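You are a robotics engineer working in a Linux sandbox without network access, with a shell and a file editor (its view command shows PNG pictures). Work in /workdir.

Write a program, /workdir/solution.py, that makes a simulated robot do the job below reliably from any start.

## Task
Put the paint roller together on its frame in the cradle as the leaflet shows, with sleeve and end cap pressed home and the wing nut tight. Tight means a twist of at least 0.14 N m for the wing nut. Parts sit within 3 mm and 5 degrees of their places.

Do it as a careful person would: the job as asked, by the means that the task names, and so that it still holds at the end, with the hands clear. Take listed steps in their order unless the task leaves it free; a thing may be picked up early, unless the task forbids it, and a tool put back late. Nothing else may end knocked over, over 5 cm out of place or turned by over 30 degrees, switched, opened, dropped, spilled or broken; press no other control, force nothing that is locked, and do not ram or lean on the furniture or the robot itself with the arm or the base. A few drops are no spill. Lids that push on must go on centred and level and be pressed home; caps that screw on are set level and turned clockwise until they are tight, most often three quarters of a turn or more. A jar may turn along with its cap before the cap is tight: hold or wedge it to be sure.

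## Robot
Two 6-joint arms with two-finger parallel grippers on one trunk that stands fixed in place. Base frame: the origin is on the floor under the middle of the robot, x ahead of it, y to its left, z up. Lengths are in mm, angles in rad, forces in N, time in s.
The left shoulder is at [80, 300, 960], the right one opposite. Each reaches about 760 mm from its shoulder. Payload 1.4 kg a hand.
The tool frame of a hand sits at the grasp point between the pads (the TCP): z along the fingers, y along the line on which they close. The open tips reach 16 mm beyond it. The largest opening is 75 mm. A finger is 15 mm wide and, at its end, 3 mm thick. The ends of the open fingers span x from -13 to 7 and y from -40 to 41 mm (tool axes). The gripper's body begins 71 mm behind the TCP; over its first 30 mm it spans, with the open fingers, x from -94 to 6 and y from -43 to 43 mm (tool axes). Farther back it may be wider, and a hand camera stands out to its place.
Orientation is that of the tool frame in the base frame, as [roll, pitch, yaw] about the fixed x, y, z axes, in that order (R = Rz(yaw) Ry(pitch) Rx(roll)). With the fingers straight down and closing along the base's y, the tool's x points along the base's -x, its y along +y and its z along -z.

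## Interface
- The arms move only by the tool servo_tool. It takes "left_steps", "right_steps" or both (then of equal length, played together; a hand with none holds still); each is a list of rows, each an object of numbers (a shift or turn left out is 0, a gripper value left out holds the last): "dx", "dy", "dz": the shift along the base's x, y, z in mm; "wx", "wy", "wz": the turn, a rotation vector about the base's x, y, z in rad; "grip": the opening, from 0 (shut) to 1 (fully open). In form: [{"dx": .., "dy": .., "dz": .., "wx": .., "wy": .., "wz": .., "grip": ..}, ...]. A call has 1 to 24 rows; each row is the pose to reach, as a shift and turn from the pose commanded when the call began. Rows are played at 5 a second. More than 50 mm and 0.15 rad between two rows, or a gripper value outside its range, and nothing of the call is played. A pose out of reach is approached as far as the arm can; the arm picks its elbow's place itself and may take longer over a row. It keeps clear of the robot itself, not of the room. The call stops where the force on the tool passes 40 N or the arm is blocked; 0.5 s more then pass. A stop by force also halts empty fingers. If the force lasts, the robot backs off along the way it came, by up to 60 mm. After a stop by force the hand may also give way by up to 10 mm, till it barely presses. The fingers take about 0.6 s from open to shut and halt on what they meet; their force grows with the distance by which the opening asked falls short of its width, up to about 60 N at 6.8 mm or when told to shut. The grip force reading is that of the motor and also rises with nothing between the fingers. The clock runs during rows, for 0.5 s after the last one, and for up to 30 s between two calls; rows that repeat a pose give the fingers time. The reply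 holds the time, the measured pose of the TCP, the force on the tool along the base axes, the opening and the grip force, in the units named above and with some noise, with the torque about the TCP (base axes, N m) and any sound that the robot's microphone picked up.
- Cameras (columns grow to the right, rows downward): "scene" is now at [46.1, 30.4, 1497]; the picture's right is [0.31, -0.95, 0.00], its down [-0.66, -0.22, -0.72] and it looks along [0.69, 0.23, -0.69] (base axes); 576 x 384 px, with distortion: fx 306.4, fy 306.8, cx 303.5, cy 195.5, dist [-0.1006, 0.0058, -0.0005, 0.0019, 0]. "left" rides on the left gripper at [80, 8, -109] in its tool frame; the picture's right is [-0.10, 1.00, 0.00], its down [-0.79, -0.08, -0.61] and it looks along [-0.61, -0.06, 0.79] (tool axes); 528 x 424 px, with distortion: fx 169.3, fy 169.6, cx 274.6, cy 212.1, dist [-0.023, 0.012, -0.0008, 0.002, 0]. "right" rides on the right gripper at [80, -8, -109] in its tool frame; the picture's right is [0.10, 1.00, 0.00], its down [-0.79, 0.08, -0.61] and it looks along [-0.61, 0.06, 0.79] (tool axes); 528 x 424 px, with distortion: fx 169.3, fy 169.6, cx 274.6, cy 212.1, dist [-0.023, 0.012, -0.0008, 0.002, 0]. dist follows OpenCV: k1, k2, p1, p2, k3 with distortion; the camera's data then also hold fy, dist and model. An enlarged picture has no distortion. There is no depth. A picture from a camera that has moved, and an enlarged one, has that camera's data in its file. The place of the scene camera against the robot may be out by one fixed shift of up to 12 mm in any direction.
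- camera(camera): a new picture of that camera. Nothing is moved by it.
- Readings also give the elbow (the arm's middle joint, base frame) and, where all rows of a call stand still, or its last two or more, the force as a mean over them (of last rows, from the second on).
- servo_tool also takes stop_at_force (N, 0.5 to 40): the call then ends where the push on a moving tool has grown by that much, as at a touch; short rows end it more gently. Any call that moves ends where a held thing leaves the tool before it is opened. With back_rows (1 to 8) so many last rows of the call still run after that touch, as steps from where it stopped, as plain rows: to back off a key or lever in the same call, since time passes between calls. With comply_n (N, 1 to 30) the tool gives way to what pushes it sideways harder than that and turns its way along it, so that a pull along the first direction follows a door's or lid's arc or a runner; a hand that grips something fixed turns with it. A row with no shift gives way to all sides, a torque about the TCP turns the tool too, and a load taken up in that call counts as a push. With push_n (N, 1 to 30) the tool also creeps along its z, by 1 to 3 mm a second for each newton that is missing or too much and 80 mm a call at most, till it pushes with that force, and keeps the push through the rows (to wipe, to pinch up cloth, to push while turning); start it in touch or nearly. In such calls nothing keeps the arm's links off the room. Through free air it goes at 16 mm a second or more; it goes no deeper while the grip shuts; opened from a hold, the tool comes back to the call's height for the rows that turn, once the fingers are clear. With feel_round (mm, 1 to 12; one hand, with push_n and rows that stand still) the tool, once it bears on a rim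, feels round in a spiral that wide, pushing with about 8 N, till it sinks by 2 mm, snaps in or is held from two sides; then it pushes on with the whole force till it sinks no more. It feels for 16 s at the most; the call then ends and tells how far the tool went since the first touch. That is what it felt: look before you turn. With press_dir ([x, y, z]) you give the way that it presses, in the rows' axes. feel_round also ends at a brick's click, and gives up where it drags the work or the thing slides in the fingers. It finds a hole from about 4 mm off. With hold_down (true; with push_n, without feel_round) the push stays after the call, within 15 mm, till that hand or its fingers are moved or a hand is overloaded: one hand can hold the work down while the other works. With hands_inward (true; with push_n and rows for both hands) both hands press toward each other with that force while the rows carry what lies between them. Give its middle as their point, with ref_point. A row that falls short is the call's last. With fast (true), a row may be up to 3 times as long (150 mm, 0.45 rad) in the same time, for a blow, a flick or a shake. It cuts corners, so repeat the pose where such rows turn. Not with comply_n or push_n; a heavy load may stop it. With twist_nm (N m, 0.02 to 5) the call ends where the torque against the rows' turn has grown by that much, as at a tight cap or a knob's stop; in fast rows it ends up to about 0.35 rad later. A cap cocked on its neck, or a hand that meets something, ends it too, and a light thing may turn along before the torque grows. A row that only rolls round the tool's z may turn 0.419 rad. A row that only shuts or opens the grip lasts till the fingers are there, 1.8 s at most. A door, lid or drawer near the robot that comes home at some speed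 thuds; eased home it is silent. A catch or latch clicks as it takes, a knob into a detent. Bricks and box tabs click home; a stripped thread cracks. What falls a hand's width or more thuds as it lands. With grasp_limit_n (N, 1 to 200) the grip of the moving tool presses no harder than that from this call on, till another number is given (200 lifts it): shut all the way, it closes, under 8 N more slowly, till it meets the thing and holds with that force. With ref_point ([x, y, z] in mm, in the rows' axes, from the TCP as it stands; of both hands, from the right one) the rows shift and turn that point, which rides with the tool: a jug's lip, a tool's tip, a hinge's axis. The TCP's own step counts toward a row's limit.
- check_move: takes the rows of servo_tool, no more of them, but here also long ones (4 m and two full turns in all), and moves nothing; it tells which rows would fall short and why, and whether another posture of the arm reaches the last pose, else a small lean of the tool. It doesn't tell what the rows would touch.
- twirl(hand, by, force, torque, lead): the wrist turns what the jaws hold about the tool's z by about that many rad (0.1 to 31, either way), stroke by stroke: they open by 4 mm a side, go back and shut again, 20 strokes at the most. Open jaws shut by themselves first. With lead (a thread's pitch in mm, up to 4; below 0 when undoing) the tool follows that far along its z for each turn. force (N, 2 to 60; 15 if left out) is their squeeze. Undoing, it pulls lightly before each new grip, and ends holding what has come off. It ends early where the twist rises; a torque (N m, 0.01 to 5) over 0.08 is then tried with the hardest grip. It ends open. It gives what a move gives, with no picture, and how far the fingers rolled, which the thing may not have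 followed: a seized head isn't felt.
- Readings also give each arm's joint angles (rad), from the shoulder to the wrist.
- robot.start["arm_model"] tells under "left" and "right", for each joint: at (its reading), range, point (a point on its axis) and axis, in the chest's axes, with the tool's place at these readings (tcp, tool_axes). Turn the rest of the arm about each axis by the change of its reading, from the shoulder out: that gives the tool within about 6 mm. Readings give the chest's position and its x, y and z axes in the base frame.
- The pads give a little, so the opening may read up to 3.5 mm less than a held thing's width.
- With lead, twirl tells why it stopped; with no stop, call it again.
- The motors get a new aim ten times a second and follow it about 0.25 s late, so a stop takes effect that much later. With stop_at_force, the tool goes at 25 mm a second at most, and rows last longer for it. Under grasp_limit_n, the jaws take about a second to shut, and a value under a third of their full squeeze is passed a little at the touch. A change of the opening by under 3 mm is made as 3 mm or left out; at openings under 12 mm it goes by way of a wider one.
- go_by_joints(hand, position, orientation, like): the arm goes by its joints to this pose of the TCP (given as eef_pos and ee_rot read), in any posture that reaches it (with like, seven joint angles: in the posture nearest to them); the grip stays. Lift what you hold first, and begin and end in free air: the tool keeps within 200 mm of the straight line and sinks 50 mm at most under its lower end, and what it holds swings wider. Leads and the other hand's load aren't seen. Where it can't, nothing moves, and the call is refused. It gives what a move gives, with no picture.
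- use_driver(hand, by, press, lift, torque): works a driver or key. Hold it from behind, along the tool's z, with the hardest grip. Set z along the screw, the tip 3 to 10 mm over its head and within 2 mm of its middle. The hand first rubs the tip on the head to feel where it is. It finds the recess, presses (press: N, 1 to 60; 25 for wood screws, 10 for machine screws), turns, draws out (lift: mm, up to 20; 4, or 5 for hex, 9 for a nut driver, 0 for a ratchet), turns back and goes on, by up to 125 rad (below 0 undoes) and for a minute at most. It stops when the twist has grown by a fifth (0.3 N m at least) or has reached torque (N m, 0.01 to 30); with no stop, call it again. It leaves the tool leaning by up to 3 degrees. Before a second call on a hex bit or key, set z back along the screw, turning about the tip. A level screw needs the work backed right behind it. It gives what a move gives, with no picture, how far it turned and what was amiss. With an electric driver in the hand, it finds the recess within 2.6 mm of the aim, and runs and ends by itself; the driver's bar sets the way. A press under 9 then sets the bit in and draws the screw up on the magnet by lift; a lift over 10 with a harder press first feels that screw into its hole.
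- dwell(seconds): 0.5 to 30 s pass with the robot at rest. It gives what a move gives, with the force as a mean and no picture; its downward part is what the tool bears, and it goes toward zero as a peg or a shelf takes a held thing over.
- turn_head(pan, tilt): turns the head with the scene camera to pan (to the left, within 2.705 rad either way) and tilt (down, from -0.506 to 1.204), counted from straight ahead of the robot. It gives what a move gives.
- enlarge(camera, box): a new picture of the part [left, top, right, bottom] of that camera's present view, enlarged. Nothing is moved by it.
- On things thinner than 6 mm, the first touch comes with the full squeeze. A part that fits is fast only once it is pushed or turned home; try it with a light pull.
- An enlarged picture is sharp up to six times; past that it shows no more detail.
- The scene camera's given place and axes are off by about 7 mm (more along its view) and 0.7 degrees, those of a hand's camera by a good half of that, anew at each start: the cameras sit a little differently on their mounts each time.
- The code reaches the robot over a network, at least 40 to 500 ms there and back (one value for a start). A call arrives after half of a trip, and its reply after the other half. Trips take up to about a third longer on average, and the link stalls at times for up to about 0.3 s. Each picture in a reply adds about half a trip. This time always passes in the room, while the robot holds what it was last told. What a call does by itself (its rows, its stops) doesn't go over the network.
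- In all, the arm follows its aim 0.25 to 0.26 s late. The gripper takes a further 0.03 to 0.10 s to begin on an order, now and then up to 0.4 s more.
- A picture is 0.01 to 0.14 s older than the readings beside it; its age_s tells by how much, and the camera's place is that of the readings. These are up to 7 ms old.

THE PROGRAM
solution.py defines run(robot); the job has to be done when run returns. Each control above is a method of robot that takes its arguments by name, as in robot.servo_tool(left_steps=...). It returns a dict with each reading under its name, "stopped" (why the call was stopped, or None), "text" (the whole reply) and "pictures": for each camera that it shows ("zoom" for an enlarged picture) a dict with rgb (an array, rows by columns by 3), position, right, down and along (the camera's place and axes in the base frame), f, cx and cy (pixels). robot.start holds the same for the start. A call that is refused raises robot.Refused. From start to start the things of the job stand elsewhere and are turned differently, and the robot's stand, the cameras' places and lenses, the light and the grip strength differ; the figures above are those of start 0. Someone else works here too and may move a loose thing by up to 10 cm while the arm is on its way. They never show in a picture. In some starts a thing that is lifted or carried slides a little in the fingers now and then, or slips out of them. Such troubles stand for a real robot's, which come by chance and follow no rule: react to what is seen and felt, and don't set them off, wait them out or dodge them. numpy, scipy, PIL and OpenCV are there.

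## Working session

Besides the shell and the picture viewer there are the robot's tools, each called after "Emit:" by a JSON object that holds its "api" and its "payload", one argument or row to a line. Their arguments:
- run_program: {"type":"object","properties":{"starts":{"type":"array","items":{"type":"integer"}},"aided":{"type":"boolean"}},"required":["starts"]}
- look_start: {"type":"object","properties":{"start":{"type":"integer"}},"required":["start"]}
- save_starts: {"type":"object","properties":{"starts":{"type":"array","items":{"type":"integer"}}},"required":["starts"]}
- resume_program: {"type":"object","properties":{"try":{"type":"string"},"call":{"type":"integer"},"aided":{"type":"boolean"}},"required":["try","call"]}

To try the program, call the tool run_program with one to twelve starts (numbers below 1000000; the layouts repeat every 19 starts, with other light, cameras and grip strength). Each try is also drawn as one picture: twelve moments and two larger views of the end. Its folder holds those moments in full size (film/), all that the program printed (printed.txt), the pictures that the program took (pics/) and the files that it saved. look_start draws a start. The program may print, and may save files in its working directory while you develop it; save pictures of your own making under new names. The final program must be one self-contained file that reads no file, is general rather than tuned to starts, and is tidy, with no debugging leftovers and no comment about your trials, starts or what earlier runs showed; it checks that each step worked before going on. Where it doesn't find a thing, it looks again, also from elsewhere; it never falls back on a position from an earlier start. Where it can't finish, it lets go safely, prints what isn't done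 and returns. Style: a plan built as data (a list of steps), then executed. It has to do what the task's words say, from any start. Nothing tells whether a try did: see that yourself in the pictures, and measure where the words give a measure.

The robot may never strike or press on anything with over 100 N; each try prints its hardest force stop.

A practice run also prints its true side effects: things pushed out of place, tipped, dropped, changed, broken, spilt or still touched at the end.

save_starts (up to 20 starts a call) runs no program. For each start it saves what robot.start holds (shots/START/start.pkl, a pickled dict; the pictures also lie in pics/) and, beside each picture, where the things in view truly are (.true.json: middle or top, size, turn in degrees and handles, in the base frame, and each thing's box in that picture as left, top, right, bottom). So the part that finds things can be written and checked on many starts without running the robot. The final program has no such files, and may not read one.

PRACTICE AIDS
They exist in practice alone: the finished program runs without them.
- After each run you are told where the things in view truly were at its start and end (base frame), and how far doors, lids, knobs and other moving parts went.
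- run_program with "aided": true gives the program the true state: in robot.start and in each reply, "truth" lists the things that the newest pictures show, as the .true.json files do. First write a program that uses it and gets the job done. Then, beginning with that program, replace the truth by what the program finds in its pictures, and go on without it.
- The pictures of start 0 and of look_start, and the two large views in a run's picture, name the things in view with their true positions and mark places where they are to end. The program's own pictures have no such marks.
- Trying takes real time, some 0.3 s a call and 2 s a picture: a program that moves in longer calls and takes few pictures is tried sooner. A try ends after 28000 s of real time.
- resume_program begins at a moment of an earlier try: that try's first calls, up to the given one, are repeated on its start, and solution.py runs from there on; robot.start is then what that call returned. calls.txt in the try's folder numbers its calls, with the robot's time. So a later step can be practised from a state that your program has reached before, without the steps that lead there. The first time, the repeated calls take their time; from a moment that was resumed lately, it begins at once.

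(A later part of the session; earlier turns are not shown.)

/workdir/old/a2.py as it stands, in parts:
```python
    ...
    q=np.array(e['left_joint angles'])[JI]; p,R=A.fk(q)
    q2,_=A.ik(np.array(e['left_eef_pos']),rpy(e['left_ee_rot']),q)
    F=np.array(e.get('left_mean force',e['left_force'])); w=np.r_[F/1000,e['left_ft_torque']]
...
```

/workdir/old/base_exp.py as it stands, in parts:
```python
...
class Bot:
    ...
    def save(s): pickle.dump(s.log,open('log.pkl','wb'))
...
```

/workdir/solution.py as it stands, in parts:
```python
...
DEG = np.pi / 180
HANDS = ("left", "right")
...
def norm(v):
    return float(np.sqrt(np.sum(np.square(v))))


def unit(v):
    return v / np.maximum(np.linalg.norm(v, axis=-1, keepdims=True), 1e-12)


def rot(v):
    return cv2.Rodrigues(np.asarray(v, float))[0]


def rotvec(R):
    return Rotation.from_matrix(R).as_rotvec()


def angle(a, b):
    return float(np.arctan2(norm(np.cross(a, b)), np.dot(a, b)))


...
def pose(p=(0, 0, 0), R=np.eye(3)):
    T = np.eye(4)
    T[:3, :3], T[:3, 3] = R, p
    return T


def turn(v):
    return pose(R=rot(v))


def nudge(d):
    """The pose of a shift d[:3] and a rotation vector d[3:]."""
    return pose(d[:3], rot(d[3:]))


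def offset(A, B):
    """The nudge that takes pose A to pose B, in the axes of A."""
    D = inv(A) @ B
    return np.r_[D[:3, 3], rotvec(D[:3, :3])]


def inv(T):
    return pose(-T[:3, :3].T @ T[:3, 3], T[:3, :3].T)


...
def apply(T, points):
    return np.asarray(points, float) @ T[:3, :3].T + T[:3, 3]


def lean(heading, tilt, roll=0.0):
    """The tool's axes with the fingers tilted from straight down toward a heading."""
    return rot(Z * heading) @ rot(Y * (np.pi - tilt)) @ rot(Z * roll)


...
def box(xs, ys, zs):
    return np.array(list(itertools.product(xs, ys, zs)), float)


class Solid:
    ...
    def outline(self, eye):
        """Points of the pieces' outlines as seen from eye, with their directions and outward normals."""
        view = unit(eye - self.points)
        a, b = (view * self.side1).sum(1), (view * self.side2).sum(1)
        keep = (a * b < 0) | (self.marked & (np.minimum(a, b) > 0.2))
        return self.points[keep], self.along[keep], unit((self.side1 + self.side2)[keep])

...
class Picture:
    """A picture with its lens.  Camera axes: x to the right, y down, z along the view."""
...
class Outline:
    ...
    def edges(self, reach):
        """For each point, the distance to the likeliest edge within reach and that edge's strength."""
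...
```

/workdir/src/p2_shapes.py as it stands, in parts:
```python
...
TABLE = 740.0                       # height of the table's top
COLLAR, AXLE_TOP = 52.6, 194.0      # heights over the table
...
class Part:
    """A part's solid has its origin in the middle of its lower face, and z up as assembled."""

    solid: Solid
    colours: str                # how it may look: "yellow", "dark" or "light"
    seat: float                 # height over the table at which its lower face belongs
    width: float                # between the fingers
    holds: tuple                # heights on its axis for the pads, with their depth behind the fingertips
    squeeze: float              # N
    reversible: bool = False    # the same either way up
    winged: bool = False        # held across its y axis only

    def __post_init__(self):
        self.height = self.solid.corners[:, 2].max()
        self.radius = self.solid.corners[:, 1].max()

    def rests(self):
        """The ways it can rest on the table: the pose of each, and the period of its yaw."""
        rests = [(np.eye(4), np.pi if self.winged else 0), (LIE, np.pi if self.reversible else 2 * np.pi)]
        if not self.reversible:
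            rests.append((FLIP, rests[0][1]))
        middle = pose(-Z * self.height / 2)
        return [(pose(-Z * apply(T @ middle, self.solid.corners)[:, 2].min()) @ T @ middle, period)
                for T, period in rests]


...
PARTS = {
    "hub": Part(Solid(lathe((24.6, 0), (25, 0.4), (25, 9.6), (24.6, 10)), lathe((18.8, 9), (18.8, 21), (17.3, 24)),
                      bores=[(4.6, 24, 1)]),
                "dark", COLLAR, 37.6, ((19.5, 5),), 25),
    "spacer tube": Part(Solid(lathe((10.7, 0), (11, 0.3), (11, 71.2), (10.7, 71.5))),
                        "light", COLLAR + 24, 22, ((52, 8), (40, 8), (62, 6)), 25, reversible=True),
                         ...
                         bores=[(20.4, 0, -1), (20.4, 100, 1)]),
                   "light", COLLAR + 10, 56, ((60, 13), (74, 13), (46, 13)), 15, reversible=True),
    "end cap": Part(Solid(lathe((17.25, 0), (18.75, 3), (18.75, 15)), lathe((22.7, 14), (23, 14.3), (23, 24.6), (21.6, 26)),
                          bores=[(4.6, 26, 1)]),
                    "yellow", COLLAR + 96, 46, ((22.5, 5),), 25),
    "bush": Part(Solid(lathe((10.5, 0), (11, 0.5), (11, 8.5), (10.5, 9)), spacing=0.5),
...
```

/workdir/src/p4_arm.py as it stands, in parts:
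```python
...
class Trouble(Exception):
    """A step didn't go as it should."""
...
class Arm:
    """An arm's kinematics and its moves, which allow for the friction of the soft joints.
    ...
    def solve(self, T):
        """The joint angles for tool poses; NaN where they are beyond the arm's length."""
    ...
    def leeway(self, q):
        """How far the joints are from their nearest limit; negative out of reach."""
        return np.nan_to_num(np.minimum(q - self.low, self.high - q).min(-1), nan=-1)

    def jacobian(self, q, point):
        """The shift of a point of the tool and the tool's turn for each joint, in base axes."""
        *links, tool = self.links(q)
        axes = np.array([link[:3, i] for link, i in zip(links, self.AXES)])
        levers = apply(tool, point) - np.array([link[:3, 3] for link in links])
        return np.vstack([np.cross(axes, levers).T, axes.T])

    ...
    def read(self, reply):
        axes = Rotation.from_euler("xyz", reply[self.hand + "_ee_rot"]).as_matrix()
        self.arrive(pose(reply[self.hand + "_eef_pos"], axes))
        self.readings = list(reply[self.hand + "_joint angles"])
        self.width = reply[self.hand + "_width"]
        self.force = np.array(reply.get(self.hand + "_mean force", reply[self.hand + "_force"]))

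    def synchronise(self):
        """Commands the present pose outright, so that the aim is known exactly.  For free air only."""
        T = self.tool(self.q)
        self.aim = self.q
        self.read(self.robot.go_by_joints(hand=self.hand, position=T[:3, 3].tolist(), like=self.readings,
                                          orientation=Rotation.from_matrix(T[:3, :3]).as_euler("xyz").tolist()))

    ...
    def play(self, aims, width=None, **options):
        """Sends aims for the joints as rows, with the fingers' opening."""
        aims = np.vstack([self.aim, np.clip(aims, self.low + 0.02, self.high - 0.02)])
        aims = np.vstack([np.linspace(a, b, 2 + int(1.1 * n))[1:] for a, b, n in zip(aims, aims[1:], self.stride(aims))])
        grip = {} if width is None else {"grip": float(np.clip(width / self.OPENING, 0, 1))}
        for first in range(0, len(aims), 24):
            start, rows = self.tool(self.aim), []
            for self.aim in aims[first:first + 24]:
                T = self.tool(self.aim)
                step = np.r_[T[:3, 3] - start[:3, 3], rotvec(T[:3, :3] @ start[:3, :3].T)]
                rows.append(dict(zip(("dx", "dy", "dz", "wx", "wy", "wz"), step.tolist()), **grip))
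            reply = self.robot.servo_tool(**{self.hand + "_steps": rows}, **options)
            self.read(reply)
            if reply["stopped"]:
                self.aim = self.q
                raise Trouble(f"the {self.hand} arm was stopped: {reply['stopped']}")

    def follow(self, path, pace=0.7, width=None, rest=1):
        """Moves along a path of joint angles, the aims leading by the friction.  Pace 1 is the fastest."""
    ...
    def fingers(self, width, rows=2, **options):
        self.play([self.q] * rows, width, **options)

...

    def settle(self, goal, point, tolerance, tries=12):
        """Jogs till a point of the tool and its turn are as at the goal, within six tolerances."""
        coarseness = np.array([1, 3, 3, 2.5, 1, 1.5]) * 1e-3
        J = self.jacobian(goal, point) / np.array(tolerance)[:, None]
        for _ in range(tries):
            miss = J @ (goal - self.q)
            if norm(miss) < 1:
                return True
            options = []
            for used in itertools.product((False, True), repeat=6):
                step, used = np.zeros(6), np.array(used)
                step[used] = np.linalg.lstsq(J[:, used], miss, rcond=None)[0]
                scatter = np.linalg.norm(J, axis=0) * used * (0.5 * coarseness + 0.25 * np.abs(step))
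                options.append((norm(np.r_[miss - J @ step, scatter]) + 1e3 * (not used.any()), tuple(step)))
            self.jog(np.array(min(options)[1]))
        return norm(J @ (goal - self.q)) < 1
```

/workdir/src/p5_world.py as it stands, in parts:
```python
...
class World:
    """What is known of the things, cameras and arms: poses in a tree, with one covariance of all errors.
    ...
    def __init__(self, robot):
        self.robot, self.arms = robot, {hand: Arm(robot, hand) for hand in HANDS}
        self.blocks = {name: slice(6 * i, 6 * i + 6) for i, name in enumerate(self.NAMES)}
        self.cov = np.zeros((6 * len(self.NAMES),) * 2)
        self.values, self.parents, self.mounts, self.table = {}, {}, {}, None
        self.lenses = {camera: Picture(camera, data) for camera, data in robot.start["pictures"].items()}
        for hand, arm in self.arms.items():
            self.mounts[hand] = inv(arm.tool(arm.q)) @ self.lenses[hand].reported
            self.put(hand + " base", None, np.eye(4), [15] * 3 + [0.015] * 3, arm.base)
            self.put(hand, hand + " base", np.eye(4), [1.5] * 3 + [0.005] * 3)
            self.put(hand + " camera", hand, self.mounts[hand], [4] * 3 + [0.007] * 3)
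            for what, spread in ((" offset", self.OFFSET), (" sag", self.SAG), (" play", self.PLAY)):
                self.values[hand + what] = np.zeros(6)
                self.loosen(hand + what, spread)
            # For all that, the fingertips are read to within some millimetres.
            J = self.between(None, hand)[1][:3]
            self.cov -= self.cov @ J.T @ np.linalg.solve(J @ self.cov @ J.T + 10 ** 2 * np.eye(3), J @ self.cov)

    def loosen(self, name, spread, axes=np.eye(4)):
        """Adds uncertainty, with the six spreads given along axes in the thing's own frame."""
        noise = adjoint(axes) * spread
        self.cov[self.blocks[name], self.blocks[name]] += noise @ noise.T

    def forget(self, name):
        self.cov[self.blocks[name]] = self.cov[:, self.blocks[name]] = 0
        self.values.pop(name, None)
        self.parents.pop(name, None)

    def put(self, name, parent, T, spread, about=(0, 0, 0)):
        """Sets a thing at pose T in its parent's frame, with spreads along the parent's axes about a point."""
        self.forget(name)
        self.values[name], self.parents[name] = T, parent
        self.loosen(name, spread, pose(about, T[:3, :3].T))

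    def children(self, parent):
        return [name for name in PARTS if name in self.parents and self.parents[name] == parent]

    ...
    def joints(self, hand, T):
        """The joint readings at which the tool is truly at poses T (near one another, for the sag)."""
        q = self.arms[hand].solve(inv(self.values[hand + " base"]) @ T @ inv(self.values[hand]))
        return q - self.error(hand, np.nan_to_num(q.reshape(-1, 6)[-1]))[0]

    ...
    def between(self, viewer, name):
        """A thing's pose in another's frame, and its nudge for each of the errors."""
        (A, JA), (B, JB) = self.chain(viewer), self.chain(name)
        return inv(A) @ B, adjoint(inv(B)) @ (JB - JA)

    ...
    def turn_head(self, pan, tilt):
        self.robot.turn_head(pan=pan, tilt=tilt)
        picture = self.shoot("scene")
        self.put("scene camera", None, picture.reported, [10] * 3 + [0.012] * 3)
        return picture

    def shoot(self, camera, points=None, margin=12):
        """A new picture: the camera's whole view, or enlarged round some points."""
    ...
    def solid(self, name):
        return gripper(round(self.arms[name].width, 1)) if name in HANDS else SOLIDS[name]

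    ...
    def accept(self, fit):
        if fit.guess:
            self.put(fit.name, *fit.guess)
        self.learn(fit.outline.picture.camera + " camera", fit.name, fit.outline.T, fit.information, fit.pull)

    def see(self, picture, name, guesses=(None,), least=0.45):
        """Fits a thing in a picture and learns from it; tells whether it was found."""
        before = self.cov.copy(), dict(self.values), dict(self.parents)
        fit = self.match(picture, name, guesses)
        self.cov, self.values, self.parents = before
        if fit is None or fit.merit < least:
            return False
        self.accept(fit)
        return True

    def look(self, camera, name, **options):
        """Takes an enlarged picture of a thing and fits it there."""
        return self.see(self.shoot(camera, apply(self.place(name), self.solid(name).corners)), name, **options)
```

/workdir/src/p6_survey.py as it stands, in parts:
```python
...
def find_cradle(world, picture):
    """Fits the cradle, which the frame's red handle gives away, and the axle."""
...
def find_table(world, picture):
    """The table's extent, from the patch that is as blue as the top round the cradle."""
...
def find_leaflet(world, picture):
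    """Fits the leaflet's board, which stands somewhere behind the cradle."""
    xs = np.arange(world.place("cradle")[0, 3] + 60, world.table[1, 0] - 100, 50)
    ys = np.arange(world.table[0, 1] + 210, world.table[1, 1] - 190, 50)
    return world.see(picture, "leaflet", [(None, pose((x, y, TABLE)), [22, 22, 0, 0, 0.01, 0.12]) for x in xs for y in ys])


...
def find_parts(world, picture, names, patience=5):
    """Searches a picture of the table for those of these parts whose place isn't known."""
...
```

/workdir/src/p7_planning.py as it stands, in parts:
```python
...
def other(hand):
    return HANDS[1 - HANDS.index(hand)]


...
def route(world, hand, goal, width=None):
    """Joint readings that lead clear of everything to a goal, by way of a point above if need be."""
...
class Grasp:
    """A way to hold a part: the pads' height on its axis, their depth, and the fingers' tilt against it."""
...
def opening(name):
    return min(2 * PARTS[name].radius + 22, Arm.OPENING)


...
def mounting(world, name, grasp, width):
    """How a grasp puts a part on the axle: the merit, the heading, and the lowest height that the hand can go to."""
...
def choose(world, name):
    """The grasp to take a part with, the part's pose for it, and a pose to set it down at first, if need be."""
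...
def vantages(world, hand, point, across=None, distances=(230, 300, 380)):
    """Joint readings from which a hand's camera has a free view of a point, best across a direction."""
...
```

```bash
cd /workdir && python3 - <<'E'
s=open('src/p5_world.py').read()
s=s.replace('''        """Fits a thing in a picture and learns from it; tells whether it was found."""''','''        """Fits a thing in a picture and learns from it.  Tells whether it is there; None if it can't be in view."""''')
s=s.replace('''        if fit is None or fit.merit < least:
            return False
        self.accept(fit)
        return True
''','''        if fit is None or fit.merit == -np.inf:
            return None
        if fit.merit >= least:
            self.accept(fit)
        return bool(fit.merit >= least)
''')
open('src/p5_world.py','w').write(s)
s=open('src/p2_shapes.py').read()
s=s.replace('''    winged: bool = False ''','''    mouth: float = AXLE_TOP     # height at which it begins to be guided
    snug: float = 0             # how far above its seat it sticks till it is pressed
    winged: bool = False ''')
s=s.replace('''15, reversible=True),''','''15, reversible=True,
                   mouth=COLLAR + 24, snug=12),''')
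s=s.replace('''((22.5, 5),), 25),''','''((22.5, 5),), 25, snug=12),''')
open('src/p2_shapes.py','w').write(s)
s=open('src/p4_arm.py').read()
a=s.index('    def settle(')
s=s[:a]+'''    def miss(self, goal, point, tolerance):
        """How far a point of the tool and its turn are from the goal's, in units of six tolerances."""
        return norm(self.jacobian(goal, point) @ (goal - self.q) / tolerance)

'''+s[a:]
s=s.replace("coarseness = np.array([1, 3, 3, 2.5, 1, 1.5])","coarseness = np.array([4, 3, 3, 2.5, 1, 1.5])")
s=s.replace('''            if norm(miss) < 1:
                return True
''','''            if norm(miss) < 1:
                break
''').replace('''        return norm(J @ (goal - self.q)) < 1
''','')
open('src/p4_arm.py','w').write(s)
E
cat > src/p8_skills.py <<'E'


# --------------------------------------------------------------------------------------- moving

def travel(world, hand, goal, width=None):
    """Goes clear of everything to joint readings."""
    if world.arms[hand].leeway(goal) < 0:
        raise Trouble(f"a place is out of the {hand} arm's reach")
    world.arms[hand].follow(route(world, hand, goal, width), width=width)


def steer(world, hand, T, pace=0.25):
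    """Moves the tool along a straight line to pose T."""
    arm, start = world.arms[hand], world.place(hand)
    step = offset(start, T)
    path = world.joints(hand, np.array([start @ nudge(share * step) for share in np.linspace(0, 1, 7)[1:]]))
    if arm.leeway(path).min() < -0.05:
        raise Trouble(f"a place is out of the {hand} arm's reach")
    arm.follow(path, pace)


def rise(world, hand, height, pace=0.4):
    steer(world, hand, pose(Z * height) @ world.place(hand), pace)


def nod(world, hand, height, pace=0.1):
    """Raises or lowers the tool by the shoulder alone, which keeps it on a truer line than all joints would."""
    arm = world.arms[hand]
    arm.follow([arm.q + np.eye(6)[1] * height / arm.jacobian(arm.q, 0 * Z)[2, 1]], pace, rest=2)


def home(arm):
    return arm.solve(pose((230, 1.07 * arm.base[1], 1010), lean(0, 20 * DEG)))


def park(world):
    """Takes the hands out of the scene camera's view of the table, the nearer one first."""
    for hand in sorted(HANDS, key=lambda hand: world.place(hand)[0, 3]):
        arm = world.arms[hand]
        if norm(arm.q - home(arm)) > 0.1:
            travel(world, hand, home(arm))


def watch(world, hand, point, across=None, choice=0):
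    """Brings a hand's camera to a view of a point; tells whether there is one."""
    views = vantages(world, hand, point, across)
    if len(views) > choice:
        travel(world, hand, views[choice], None if world.children(hand) else Arm.OPENING)
    return len(views) > choice


# --------------------------------------------------------------------------------------- seeing

def corners(world, name):
    return apply(world.place(name), world.solid(name).corners)


def stack(world):
    return ["axle", *world.children("axle")]


def survey(world):
    """Confirms or finds anew each part that should be loose on the table."""
    park(world)
    loose = [name for name in PARTS if world.parents.get(name) is None]
    picture = world.shoot("scene", box(*world.table.T, [TABLE]), 0)
    for name in loose:
        if name in world.values and world.see(picture, name, least=0.5) is False and not world.look("scene", name):
            world.forget(name)
    return find_parts(world, picture, loose)


def see_held(world, picture, name):
    """Fits a part that is in a hand, where it may have slid."""
    hand, pads = world.parents[name], pose(R=world.values[name][:3, :3].T)
    about = inv(world.values[name])[:3, 3]
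    pads[:3, 3] = about
    if picture.camera == hand:
        world.loosen(name, [0.3, 0.1, 0.3, 0.003, 0.006, 0.003], pads)
    found = world.see(picture, name)
    if found is False and picture.camera == hand:
        return world.see(picture, name, [(hand, world.values[name], [7, 1, 7, 0.06, 0.25, 0.06], about)])
    return found


def look_at_work(world, cameras, name, low, high):
    """Looks at a held part together with the axle and what is on it, between two heights."""
    for camera in cameras:
        points = np.vstack([corners(world, name), apply(world.place("axle"), box((-9, 9), (-9, 9), (low, high)))])
        picture = world.shoot(camera, points)
        for thing in stack(world):
            world.see(picture, thing)
        if not see_held(world, picture, name) and camera == world.parents[name]:
            raise Trouble(f"the {name} isn't seen in the hand")


def on_axle(world, name):
    """A part's pose against the axle: how far its lower face is off the axis, its height, and its lean."""
    T = world.between("axle", name)[0]
    return norm(T[:2, 3]), T[2, 3], angle(T[:3, 2], Z)


# ------------------------------------------------------------------------------------- handling

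def pick(world, name, grasp, place):
    """Takes a part from the table and lifts it."""
    hand, arm, part = grasp.hand, world.arms[grasp.hand], PARTS[name]
    tool, tolerance = inv(world.place(name)) @ place @ grasp.tool, np.array([1.6, 1.6, 1.2, 0.025, 0.025, 0.05])

    def goal(height):
        return pose(Z * height) @ world.place(name) @ tool

    travel(world, hand, world.joints(hand, goal(HOVER)), opening(name))
    if not world.look(hand, name):
        raise Trouble(f"the {name} isn't where it was")
    steer(world, hand, goal(8))
    for _ in range(3):
        if world.look(hand, name) is False:
            rise(world, hand, HOVER)
            raise Trouble(f"the {name} has moved")
        if arm.miss(world.joints(hand, goal(0)), 11 * Z, tolerance) < 1.3:
            break
        arm.settle(world.joints(hand, goal(0)), 11 * Z, tolerance)
    arm.fingers(0, rows=6, grasp_limit_n=part.squeeze)
    if not part.width - 6 < arm.width < 2 * part.radius + 3:
        let_go(world, hand, opening(name), HOVER)
        raise Trouble(f"the fingers missed the {name}")
    world.put(name, hand, inv(grasp.tool), [2.5, 0.7, 2.5, 0.03, 0.06, 0.03], grasp.station * Z)
    rise(world, hand, HOVER)
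    if not see_held(world, world.shoot(hand, corners(world, name)), name):
        raise Trouble(f"the {name} isn't seen in the hand")


def let_go(world, hand, width, height):
    """Opens the fingers and draws them up and away."""
    world.arms[hand].fingers(width, rows=3)
    rise(world, hand, height)


def set_down(world, name, hand, stage):
    """Puts a held part on the table at a pose, to be taken anew."""
    def goal(height):
        return pose(Z * height) @ stage @ inv(world.values[name])

    travel(world, hand, world.joints(hand, goal(HOVER)))
    world.look(hand, "cradle")
    if not see_held(world, world.shoot(hand, corners(world, name)), name):
        raise Trouble(f"the {name} isn't seen in the hand")
    steer(world, hand, goal(6))
    world.arms[hand].settle(world.joints(hand, goal(5)), 11 * Z, [5, 5, 3, 0.03, 0.03, 0.1])
    nod(world, hand, -14)
    world.forget(name)
    let_go(world, hand, opening(name), HOVER)


def align(world, name, cameras, heading, height, tolerance):
    """Brings the middle of a held part's lower face to a height over the axle, looking after each move."""
    hand = world.parents[name]
    for _ in range(7):
        look_at_work(world, cameras, name, PARTS[name].mouth - 45, PARTS[name].mouth)
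        goal = world.joints(hand, world.place("axle") @ pose(Z * height, rot(Z * heading)) @ inv(world.values[name]))
        if world.arms[hand].miss(goal, world.values[name][:3, 3], tolerance) < 1.2:
            return
        world.arms[hand].settle(goal, world.values[name][:3, 3], tolerance)


def thread(world, name, grasp):
    """Brings a held part over the axle, starts it there, and lowers it as far as the hand can go."""
    hand, part = grasp.hand, PARTS[name]
    _, heading, low = mounting(world, name, grasp, part.width + 14)

    def goal(height):
        return world.place("axle") @ pose(Z * height, rot(Z * heading)) @ inv(world.values[name])

    travel(world, hand, world.joints(hand, goal(AXLE_TOP + 30)))
    tip = apply(world.place("axle"), Z * part.mouth)
    cameras = [hand] + [other(hand)] * watch(world, other(hand), tip, rot(Z * heading) @ X)
    for camera in cameras[1:]:
        world.look(camera, "cradle")
    look_at_work(world, cameras, name, COLLAR, AXLE_TOP)
    tolerance = np.array([0.55, 0.55, 2, 0.014, 0.014, 0.06]) * (1 if part.mouth == AXLE_TOP else 1.5)
    steer(world, hand, goal(part.mouth + 7))
    for _ in range(4):
        align(world, name, cameras, heading, part.mouth + 4, tolerance)
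        nod(world, hand, -20)
        look_at_work(world, cameras, name, part.mouth - 45, part.mouth)
        off, height, _ = on_axle(world, name)
        if off < 3 and height < part.mouth - (0 if part.snug or part.winged else 5):
            break
        nod(world, hand, part.mouth + 5 - height)
    else:
        raise Trouble(f"the {name} doesn't go on")
    if part.mouth == AXLE_TOP and not part.winged:
        steer(world, hand, goal(max(low, part.seat + part.snug) + 1), 0.15)
    return cameras


def leave(world, name):
    """Lets go of a part on the axle and takes the hand up, clear of the axle."""
    hand = world.parents[name]
    height = on_axle(world, name)[1]
    world.put(name, "axle", pose(Z * height, world.between("axle", name)[0][:3, :3]), [1, 1, 5, 0.02, 0.02, 0.1])
    let_go(world, hand, PARTS[name].width + 14, TABLE + AXLE_TOP + 45 - world.place(hand)[2, 3])


def measure(world, name, cameras):
    """Finds a part on the axle; gives its height above its seat, or None if it isn't there."""
    part = PARTS[name]
    spin = turn(Z * rotvec(world.values[name][:3, :3])[2]) if world.parents.get(name) == "axle" else np.eye(4)
    world.forget(name)
    guesses = [("axle", pose(Z * height) @ spin, [0.6, 0.6, 5 * (height > part.seat) + 1.5, 0.012, 0.012, 0.2 * part.winged])
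               for height in np.arange(part.seat, AXLE_TOP + 5, 10)]
    for camera in cameras:
        span = box(*[(-part.radius, part.radius)] * 2, (part.seat - 15, max(part.seat + part.height + 15, AXLE_TOP)))
        picture = world.shoot(camera, apply(world.place("axle"), span))
        for thing in stack(world):
            if thing != name:
                world.see(picture, thing)
        world.see(picture, name, [None] if name in world.values else guesses)
    return on_axle(world, name)[1] - part.seat if name in world.values else None
E
cat > src/p9_job.py <<'E'


# ------------------------------------------------------------------------------------------ job

def get_ready(world):
    """Lifts the hands out of the way and finds the cradle, the table and the leaflet."""
    for arm in world.arms.values():
        T = arm.tool(arm.q)
        arm.follow([arm.solve(pose((*T[:2, 3], 1000), lean(0, 20 * DEG))), home(arm)])
        arm.synchronise()
    for pan, tilt in ((0, 0.92), (0.15, 0.85), (-0.15, 1), (0.5, 0.8), (-0.5, 0.8)):
        picture = world.turn_head(pan, tilt)
        if find_cradle(world, picture):
            find_table(world, picture)
            if find_leaflet(world, picture):
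                return
    raise Trouble("the cradle or the leaflet isn't seen")


def calibrate(world, hand):
    """Learns an arm's errors from how its camera sees its fingers and the cradle."""
    world.see(world.shoot(hand, apply(world.place(hand), box((0, 5), (-40, 40), (-25, 16)))), hand)
    seen = 0
    for across in (X, Y, unit(X + Y), unit(X - Y)):
        if seen < 2 and watch(world, hand, apply(world.place("cradle"), (0, -50, 110)), across):
            picture = world.shoot(hand, np.vstack([corners(world, "cradle"), corners(world, "axle")]), 25)
            seen += bool(world.see(picture, "cradle") and world.see(picture, "axle"))
    park(world)
    if not seen:
        raise Trouble(f"the {hand} camera doesn't see the cradle")


def mount(world, name):
    """Puts a part on the axle, after setting it down for a better hold where need be."""
    for _ in range(4):
        survey(world)
        if name not in world.values:
            raise Trouble(f"the {name} isn't seen")
        grasp, place, stage = choose(world, name)
        pick(world, name, grasp, place)
        if stage is None:
            break
        set_down(world, name, grasp.hand, stage)
    else:
        raise Trouble(f"no hold on the {name} suits the axle")
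    cameras = thread(world, name, grasp)
    leave(world, name)
    height = measure(world, name, cameras[1:] + ["scene"])
    if height is None or height > PARTS[name].snug + 3:
        raise Trouble(f"the {name} isn't down on the axle")


PLAN = [
    (get_ready,),
    (calibrate, "left"),
    (calibrate, "right"),
    (mount, "hub"),
    (mount, "spacer tube"),
    (mount, "sleeve"),
]


def run(robot):
    world = World(robot)
    for step, *details in PLAN:
        step(world, *details)
E
cat > dev.py <<'E'
import pickle, time, traceback, sys
np.set_printoptions(precision=2, suppress=True, linewidth=170)
NOTES=[]
def note(*a):
    NOTES.append(f'[{len(REC.log)+REC.base} t{REC.clock:.0f}] '+' '.join(f'{x:.2f}' if isinstance(x,float) else str(x) for x in a))
class Recorder:
    def __init__(s, robot): s.r=robot; s.start=robot.start; s.Refused=robot.Refused; s.log=[]; s.tag=''; s.clock=0; s.truth={}; s.base=0; s.states={}
    def __getattr__(s, name):
        f=getattr(s.r,name)
        def call(**k):
            try: r=f(**k)
            except s.Refused as e: note('REFUSED',name,e); raise
            s.clock=r.get('clock',s.clock)
            for t in r.get('truth',[]) or []: s.truth[t['name']]=t
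            e=dict(r,name=name,args=k,tag=s.tag,n=len(s.log)+1+s.base,fits=[],pictures=r.get('pictures',{}) if name in('camera','enlarge') else {})
            if name=='servo_tool': e['aim']={h:a.aim for h,a in W.arms.items()}
            s.log.append(e)
            if r.get('stopped'): note('STOP',r['stopped'])
            snd=[l for l in r.get('text','').splitlines() if any(w in l.lower() for w in('sound','click','thud','crack'))]
            if snd: note('SOUND',snd)
            return r
        return call
def state(w):
    return dict(cov=w.cov.astype(np.float64),values=dict(w.values),parents=dict(w.parents),mounts=w.mounts,table=w.table,extra={k:v for k,v in vars(w).items() if k not in('cov','values','parents','mounts','table','robot','arms','lenses','blocks')},
      arms={h:{k:(v.copy() if hasattr(v,'copy') else v) for k,v in vars(a).items() if k!='robot'} for h,a in w.arms.items()},lenses={c:dict(size=l.size,f=l.f,c=l.c,dist=l.dist) for c,l in w.lenses.items()})
def restore(robot,s):
    w=World.__new__(World); w.robot=robot; w.blocks={n:slice(6*i,6*i+6) for i,n in enumerate(World.NAMES)}; w.arms={}; w.lenses={}
    for k in('cov','values','parents','mounts','table'): setattr(w,k,s[k])
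    vars(w).update(s['extra'])
    for h,d in s['arms'].items(): a=w.arms[h]=Arm.__new__(Arm); vars(a).update(d,robot=robot)
    for c,d in s['lenses'].items(): l=w.lenses[c]=Picture.__new__(Picture); vars(l).update(d)
    return w
_init=World.__init__
def _i(s,r):
    global W; W=s; _init(s,r)
World.__init__=_i
_match=World.match
def _m(s,pic,name,g):
    f=_match(s,pic,name,g)
    if f is not None and len(f.outline)>=15 and f.merit>-9:
        gg,ss=f.outline.edges(2); e=[e for e in REC.log if any(p['rgb'] is pic.rgb for p in e['pictures'].values())]
        if e: e[-1]['fits'].append(dict(name=name,support=f.support,merit=f.merit,px=f.outline.pixels.astype(np.float32),good=(np.abs(gg)<1)&(ss>.4),nudge=f.nudge,T=f.outline.T))
    return f
World.match=_m
_see=World.see
def _s(s,pic,name,*a,**k):
    r=_see(s,pic,name,*a,**k)
    if r is False: note('  unseen',name,pic.camera)
    return r
World.see=_s
def _short(x):
    if isinstance(x,Grasp): return f'{x.hand[0]}/{x.station}/{x.tilt/DEG:.0f}'
    if isinstance(x,(tuple,list)): return '('+','.join(map(_short,x))+')'
    if isinstance(x,np.ndarray): return 'T'+str(x[:3,3].round()) if x.shape==(4,4) else str(x.round(2))
    return f'{x:.2f}' if isinstance(x,float) else str(x)
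def _trace(n,keep):
    f=globals()[n]
    @functools.wraps(f)
    def g(w,*a,**k):
        old=REC.tag
        if keep: REC.tag=n+' '+' '.join(x for x in a[:1] if isinstance(x,str)); REC.states[len(REC.log)+REC.base,n]=pickle.dumps((state(w),[(x.hand,x.station,x.depth,x.tilt,'G') if isinstance(x,Grasp) else x for x in a])); note('>',n,_short(a))
        try: r=f(w,*a,**k)
        except Trouble as e:
            if not hasattr(e,'said'): e.said=1; note('TROUBLE',e)
            raise
        finally: REC.tag=old
        if n=='look_at_work': T=w.between('axle',a[1])[0]; note('   at',T[:3,3],'lean',T[:2,2]/DEG,'w',w.arms[w.parents[a[1]]].width)
        elif n=='pick': note('   held',offset(inv(a[1].tool),w.values[a[0]])*[1,1,1,57,57,57],'w',w.arms[a[1].hand].width)
        elif r is not None and n!='survey': note('   ',n,'=',_short(r))
        return r
    globals()[n]=g; return f,g
_map=dict([_trace(n,True) for n in 'get_ready calibrate mount survey pick set_down thread leave press seat tighten inspect recover stroke start_nut search'.split() if n in globals()]+[_trace(n,False) for n in 'choose measure look_at_work'.split() if n in globals()])
PLAN=[(_map.get(s[0],s[0]),*s[1:]) for s in PLAN]
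_run=run
def run(robot):
    global REC,W
    REC=Recorder(robot); t0=time.time()
    try:
        if 'SAVED' in globals():
            import base64,zlib
            S=pickle.loads(zlib.decompress(base64.b64decode(SAVED))); key=min(S,key=lambda k:norm(S[k][0]-np.r_[robot.start['left_eef_pos'],robot.start['right_eef_pos']]))
            st,args=pickle.loads(S[key][1]); W=restore(REC,st); REC.base=key[1]
            resumed(W,*[Grasp(*x[:4]) if isinstance(x,tuple) and x[-1:]==('G',) else x for x in args])
        else: _run(REC)
    except Exception: print(''.join(traceback.format_exc().splitlines(True)[-5:])); note(traceback.format_exc())
    finally:
        pickle.dump(dict(start=dict(robot.start),log=REC.log,states=REC.states),open('log.pkl','wb')); open('notes.txt','w').write('\n'.join(NOTES)+'\n')
        print('calls',len(REC.log),'pics',sum(bool(e['pictures']) for e in REC.log),'clock',REC.clock,'real',round(time.time()-t0))
E
cat > show.py <<'E'
"""show.py 'runs/012_*' 'tagregex or n1-n2,n3' out cols scale [slice]"""
import sys,pickle,re,glob
from PIL import Image, ImageDraw
def sheet(ims,out,cols=3,scale=1.0):
    w=int(max(i.width for _,i in ims)*scale);h=int(max(i.height for _,i in ims)*scale)
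    W=Image.new('RGB',(w*cols,h*((len(ims)+cols-1)//cols)))
    for k,(t,im) in enumerate(ims):
        if scale!=1: im=im.resize((int(im.width*scale),int(im.height*scale)),Image.LANCZOS)
        ImageDraw.Draw(im).text((3,3),t,fill=(255,0,255))
        W.paste(im,((k%cols)*w,(k//cols)*h))
    W.save(out)
def load(r):
    L=pickle.load(open(r+'/log.pkl','rb')); return L['log'] if isinstance(L,dict) else L
def drawn(r,e,marks=True):
    im=Image.fromarray(list(e['pictures'].values())[0]['rgb']); d=ImageDraw.Draw(im); t=f"{r.split('start')[-1]}: {e['n']} {e['tag']} {e['args']['camera']}"
    for f in e.get('fits',[]):
        t+=f"\n{f['name']} {f['support']:.2f} {f['merit']:.2f}"
        for (u,v),g in zip(f['px'],f['good']):
            if marks: d.rectangle([u-.5,v-.5,u+.5,v+.5],fill=(0,255,0) if g else (255,0,0))
    return t,im
if __name__=='__main__':
    sel=sys.argv[2]
    ok=(lambda e:any(int(p.split('-')[0])<=e['n']<=int(p.split('-')[-1]) for p in sel.split(','))) if sel[0].isdigit() else (lambda e:re.fullmatch(sel,e['tag']+' '+e['args']['camera']))
    a=sys.argv[6] if len(sys.argv)>6 else ':'
    ims=[drawn(r,e,len(sys.argv)<8) for r in sorted(glob.glob(sys.argv[1])) for e in eval('L[%s]'%a,dict(L=[e for e in load(r) if e['pictures'] and ok(e)]))]
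    sheet(ims,sys.argv[3],int(sys.argv[4]),float(sys.argv[5]))
E
cat > build.py <<'E'
"""python3 build.py final | dev [extra files] [run_dir:call:step ...] -> solution.py"""
import sys,glob,pickle,zlib,base64,numpy as np
s=''.join(open(p).read() for p in sorted(glob.glob('src/p*.py')))
if sys.argv[1]!='final':
    S={}
    for a in sys.argv[2:]:
        if ':' not in a: s+='\n\n'+open(a).read()+'\n'; continue
        r,n,step=a.split(':'); D=pickle.load(open(f'runs/{r}/log.pkl','rb')); e=[e for e in D['log'] if e['n']<=int(n) and 'left_eef_pos' in e][-1]
        S[r,int(n)]=(np.r_[e['left_eef_pos'],e['right_eef_pos']],D['states'][int(n),step])
    if S: s+='\nSAVED=%r\n'%base64.b64encode(zlib.compress(pickle.dumps(S)))
    s+='\n'+open('dev.py').read()
open('solution.py','w').write(s); compile(s,'solution.py','exec'); print(len(s.splitlines()),'lines')
E
python3 build.py dev
```

```text
1527 lines
```

Emit:
{"api": "run_program", "payload": {
  "starts": [2,4,8]
}}

```text
start 2: the program ran to its end; ended at 62 s after 29 calls; force stops 0; side effects: none; picture: runs/012_start2/film.png
truly, at the start (base frame, mm): roller hub middle [500.0, 86.0, 752.0], turned -103.0 degrees; spacer tube middle [629.0, 37.0, 776.0], turned 171.0 degrees; brass bush middle [440.0, -352.0, 744.0], turned -63.0 degrees; roller sleeve middle [526.0, 299.0, 768.0], turned -39.0 degrees; roller end cap middle [407.0, 116.0, 753.0], turned -95.0 degrees; wing nut middle [406.0, -122.0, 749.0], turned 159.0 degrees; roller frame middle [560.0, -107.0, 846.0], turned -90.0 degrees; desk fan speed dial middle [687.0, -592.0, 957.0], turned to 0.0 degrees (shut 0.0, open 120.0)
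truly, at the end (base frame, mm): roller hub middle [477.0, 21.0, 752.0], turned -84.0 degrees; spacer tube middle [629.0, 37.0, 776.0], turned 171.0 degrees; brass bush middle [440.0, -352.0, 744.0], turned -63.0 degrees; roller sleeve middle [526.0, 299.0, 768.0], turned -39.0 degrees; roller end cap middle [407.0, 116.0, 753.0], turned -95.0 degrees; wing nut middle [406.0, -122.0, 749.0], turned 159.0 degrees; roller frame middle [560.0, -107.0, 846.0], turned -90.0 degrees; paint roller leaflet middle [781.0, -32.0, 873.0], turned -90.0 degrees; paint stirring stick middle [448.0, -690.0, 912.0], turned -93.0 degrees
truly, parts that move: desk fan speed dial turns from 0 (shut) to 120 (open) degrees: 0 at the start, 0 to 0 on the way, 0 at the end
    try: r=f(w,*a,**k)
           ~^^^^^^^^^^
  File "solution.py", line 1267, in pick
    raise Trouble(f"the {name} isn't where it was")
<run_path>.Trouble: the hub isn't where it was

calls 29 pics 17 clock 61.7 real 55

start 4: the program ran to its end; ended at 156 s after 86 calls; force stops 0; side effects: none; picture: runs/012_start4/film.png
truly, at the start (base frame, mm): roller hub middle [407.0, 146.0, 752.0], turned 66.0 degrees; spacer tube middle [540.0, 285.0, 776.0], turned -116.0 degrees; brass bush middle [415.0, -44.0, 744.0], turned -29.0 degrees; roller sleeve middle [401.0, 276.0, 768.0], turned -174.0 degrees; roller end cap middle [388.0, -121.0, 753.0], turned 49.0 degrees; wing nut middle [460.0, -130.0, 749.0], turned -175.0 degrees; roller frame middle [560.0, 43.0, 846.0], turned -90.0 degrees; paint stirring stick middle [448.0, -540.0, 912.0], turned -93.0 degrees; desk fan speed dial middle [687.0, -442.0, 957.0], turned to 0.0 degrees (shut 0.0, open 120.0); top left paint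 counter drawer middle [576.0, -560.0, 779.0], slid to 0.0 (shut 0.0, open 475.0); desk fan middle [753.0, -418.0, 1109.0], turned -70.0 degrees; paint roller leaflet middle [772.0, 64.0, 873.0], turned -89.0 degrees
truly, at the end (base frame, mm): roller hub middle [560.0, 145.0, 805.0], turned 78.0 degrees; spacer tube middle [540.0, 285.0, 776.0], turned -116.0 degrees; brass bush middle [415.0, -44.0, 744.0], turned -29.0 degrees; roller sleeve middle [401.0, 276.0, 768.0], turned -174.0 degrees; roller end cap middle [388.0, -121.0, 753.0], turned 49.0 degrees; wing nut middle [460.0, -130.0, 749.0], turned -175.0 degrees; paint stirring stick middle [448.0, -540.0, 912.0], turned -93.0 degrees
truly, parts that move: desk fan speed dial turns from 0 (shut) to 120 (open) degrees: 0 at the start, 0 to 0 on the way, 0 at the end; top left paint counter drawer slides from 0 (shut) to 475 (open) mm: 0 at the start, 0 to 0 on the way, 0 at the end
    try: r=f(w,*a,**k)
           ~^^^^^^^^^^
  File "solution.py", line 1267, in pick
    raise Trouble(f"the {name} isn't where it was")
<run_path>.Trouble: the spacer tube isn't where it was

calls 86 pics 46 clock 155.0 real 149

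start 8: the program ran to its end; ended at 276 s after 205 calls; force stops 0; side effects: none; picture: runs/012_start8/film.png
truly, at the start (base frame, mm): roller hub middle [463.0, -86.0, 752.0], turned -180.0 degrees; spacer tube middle [491.0, 81.0, 776.0], turned 86.0 degrees; brass bush middle [384.0, -93.0, 744.0], turned -90.0 degrees; roller sleeve middle [534.0, 196.0, 768.0], turned 146.0 degrees; roller end cap middle [586.0, 91.0, 753.0], turned 119.0 degrees; wing nut middle [393.0, -30.0, 749.0], turned -129.0 degrees; roller frame middle [560.0, -107.0, 846.0], turned -90.0 degrees; desk fan speed dial middle [687.0, -592.0, 957.0], turned to 0.0 degrees (shut 0.0, open 120.0)
truly, at the end (base frame, mm): roller hub middle [559.0, -4.0, 805.0], turned 177.0 degrees; spacer tube middle [560.0, -5.0, 853.0], turned 85.0 degrees; brass bush middle [384.0, -93.0, 744.0], turned -90.0 degrees; roller sleeve middle [559.0, -2.0, 863.0], turned 149.0 degrees; roller end cap middle [586.0, 91.0, 753.0], turned 119.0 degrees; wing nut middle [393.0, -30.0, 749.0], turned -129.0 degrees; roller frame middle [560.0, -107.0, 846.0], turned -90.0 degrees; paint roller leaflet middle [768.0, 36.0, 873.0], turned -80.0 degrees
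truly, parts that move: desk fan speed dial turns from 0 (shut) to 120 (open) degrees: 0 at the start, 0 to 0 on the way, 0 at the end
calls 205 pics 79 clock 275.4 real 275
```

```bash
cd /workdir && cat runs/012_start8/notes.txt; tail -n 22 runs/012_start4/notes.txt | head -12; python3 show.py 'runs/012_start8' '(pick|thread|mount).*' v/m1.png 8 0.36; python3 show.py 'runs/012_start[24]' 'pick.*' v/m2.png 5 0.55
```

```text
[0 t0] > get_ready ()
[8 t9] > calibrate (left)
[14 t27] > calibrate (right)
[20 t40] > mount (hub)
[20 t40] > survey ()
[29 t40]     choose = (r/19.5/45,T[469. -88. 740.],None)
[29 t40] > pick (hub,r/19.5/45,T[469. -88. 740.])
[49 t80]    held [-0.04  0.03 -0.74 -0.42  0.15 -0.39] w 36.20
[49 t80] > thread (hub,r/19.5/45)
[53 t88]   unseen hub right
[54 t88]    at [ -5.13  -3.42 220.74] lean [2.56 0.76] w 35.90
[57 t90]    at [  0.63  -0.61 192.03] lean [0.58 0.26] w 35.90
[66 t99]    at [  0.85  -0.03 196.62] lean [-0.11 -0.15] w 35.90
[72 t104]    at [  0.36   0.89 197.63] lean [-0.15 -0.2 ] w 35.90
[77 t108]    at [ -0.2    1.07 197.45] lean [-0.07 -0.27] w 35.90
[86 t117]    at [  1.62  -0.38 196.87] lean [-0.39  0.02] w 35.90
[93 t124]    at [  0.98   0.67 197.54] lean [-0.16 -0.34] w 35.90
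[96 t125]    at [  0.6    0.21 197.07] lean [-0.12 -0.12] w 35.90
[104 t134]    at [ -0.43   0.16 179.99] lean [1.23 0.6 ] w 35.90
[105 t140]     thread = (right,left)
[105 t140] > leave (hub)
[108 t144]   unseen axle left
[109 t144]     measure = -0.87
[109 t144] > mount (spacer tube)
[109 t144] > survey ()
[112 t153]     choose = (l/52/50,T[497.  80. 740.],None)
[112 t153] > pick (spacer tube,l/52/50,T[497.  80. 740.])
[132 t179]    held [ 2.55 -0.3  -1.15 -0.03  0.51  0.03] w 21.10
[132 t179] > thread (spacer tube,l/52/50)
[137 t186]    at [ -0.49   3.14 220.35] lean [ 0.25 -0.49] w 21.10
[140 t189]    at [  0.77   0.9  199.63] lean [ 0.02 -0.25] w 21.10
[144 t192]    at [ -1.08  -1.96 199.19] lean [0.42 0.22] w 21.10
[147 t193]    at [  0.    -0.16 198.88] lean [ 0.23 -0.08] w 21.10
[150 t196]    at [ -0.58   0.32 183.94] lean [ 1.57 -1.01] w 21.10
[151 t201]     thread = (left,right)
[151 t201] > leave (spacer tube)
[154 t205]   unseen axle right
[155 t205]     measure = -0.30
[155 t205] > mount (sleeve)
[155 t205] > survey ()
[158 t214]     choose = (l/60/85,T[569. 236. 768.],None)
[158 t214] > pick (sleeve,l/60/85,T[569. 236. 768.])
[180 t243]    held [-0.12  0.39 -0.37  0.47  0.02  0.06] w 55.60
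[180 t243] > thread (sleeve,l/60/85)
[186 t255]    at [ -0.74   1.31 221.18] lean [0.25 0.14] w 55.60
[189 t260]    at [-2.66  1.94 80.02] lean [ 0.93 -0.34] w 55.60
[198 t268]    at [-0.53  0.73 81.18] lean [-0.36 -0.09] w 55.60
[201 t271]    at [-1.34  1.12 73.84] lean [-0.27 -0.33] w 55.60
[201 t271]     thread = (left,right)
[201 t271] > leave (sleeve)
[204 t275]   unseen spacer tube right
[205 t275]     measure = 10.58
[86 t155]   unseen spacer tube left
[86 t155] TROUBLE the spacer tube isn't where it was
[86 t155] Traceback (most recent call last):
  File "solution.py", line 1523, in run
    else: _run(REC)
          ~~~~^^^^^
  File "solution.py", line 1438, in run
    step(world, *details)
    ~~~~^^^^^^^^^^^^^^^^^
  File "solution.py", line 1501, in g
    try: r=f(w,*a,**k)
           ~^^^^^^^^^^
```

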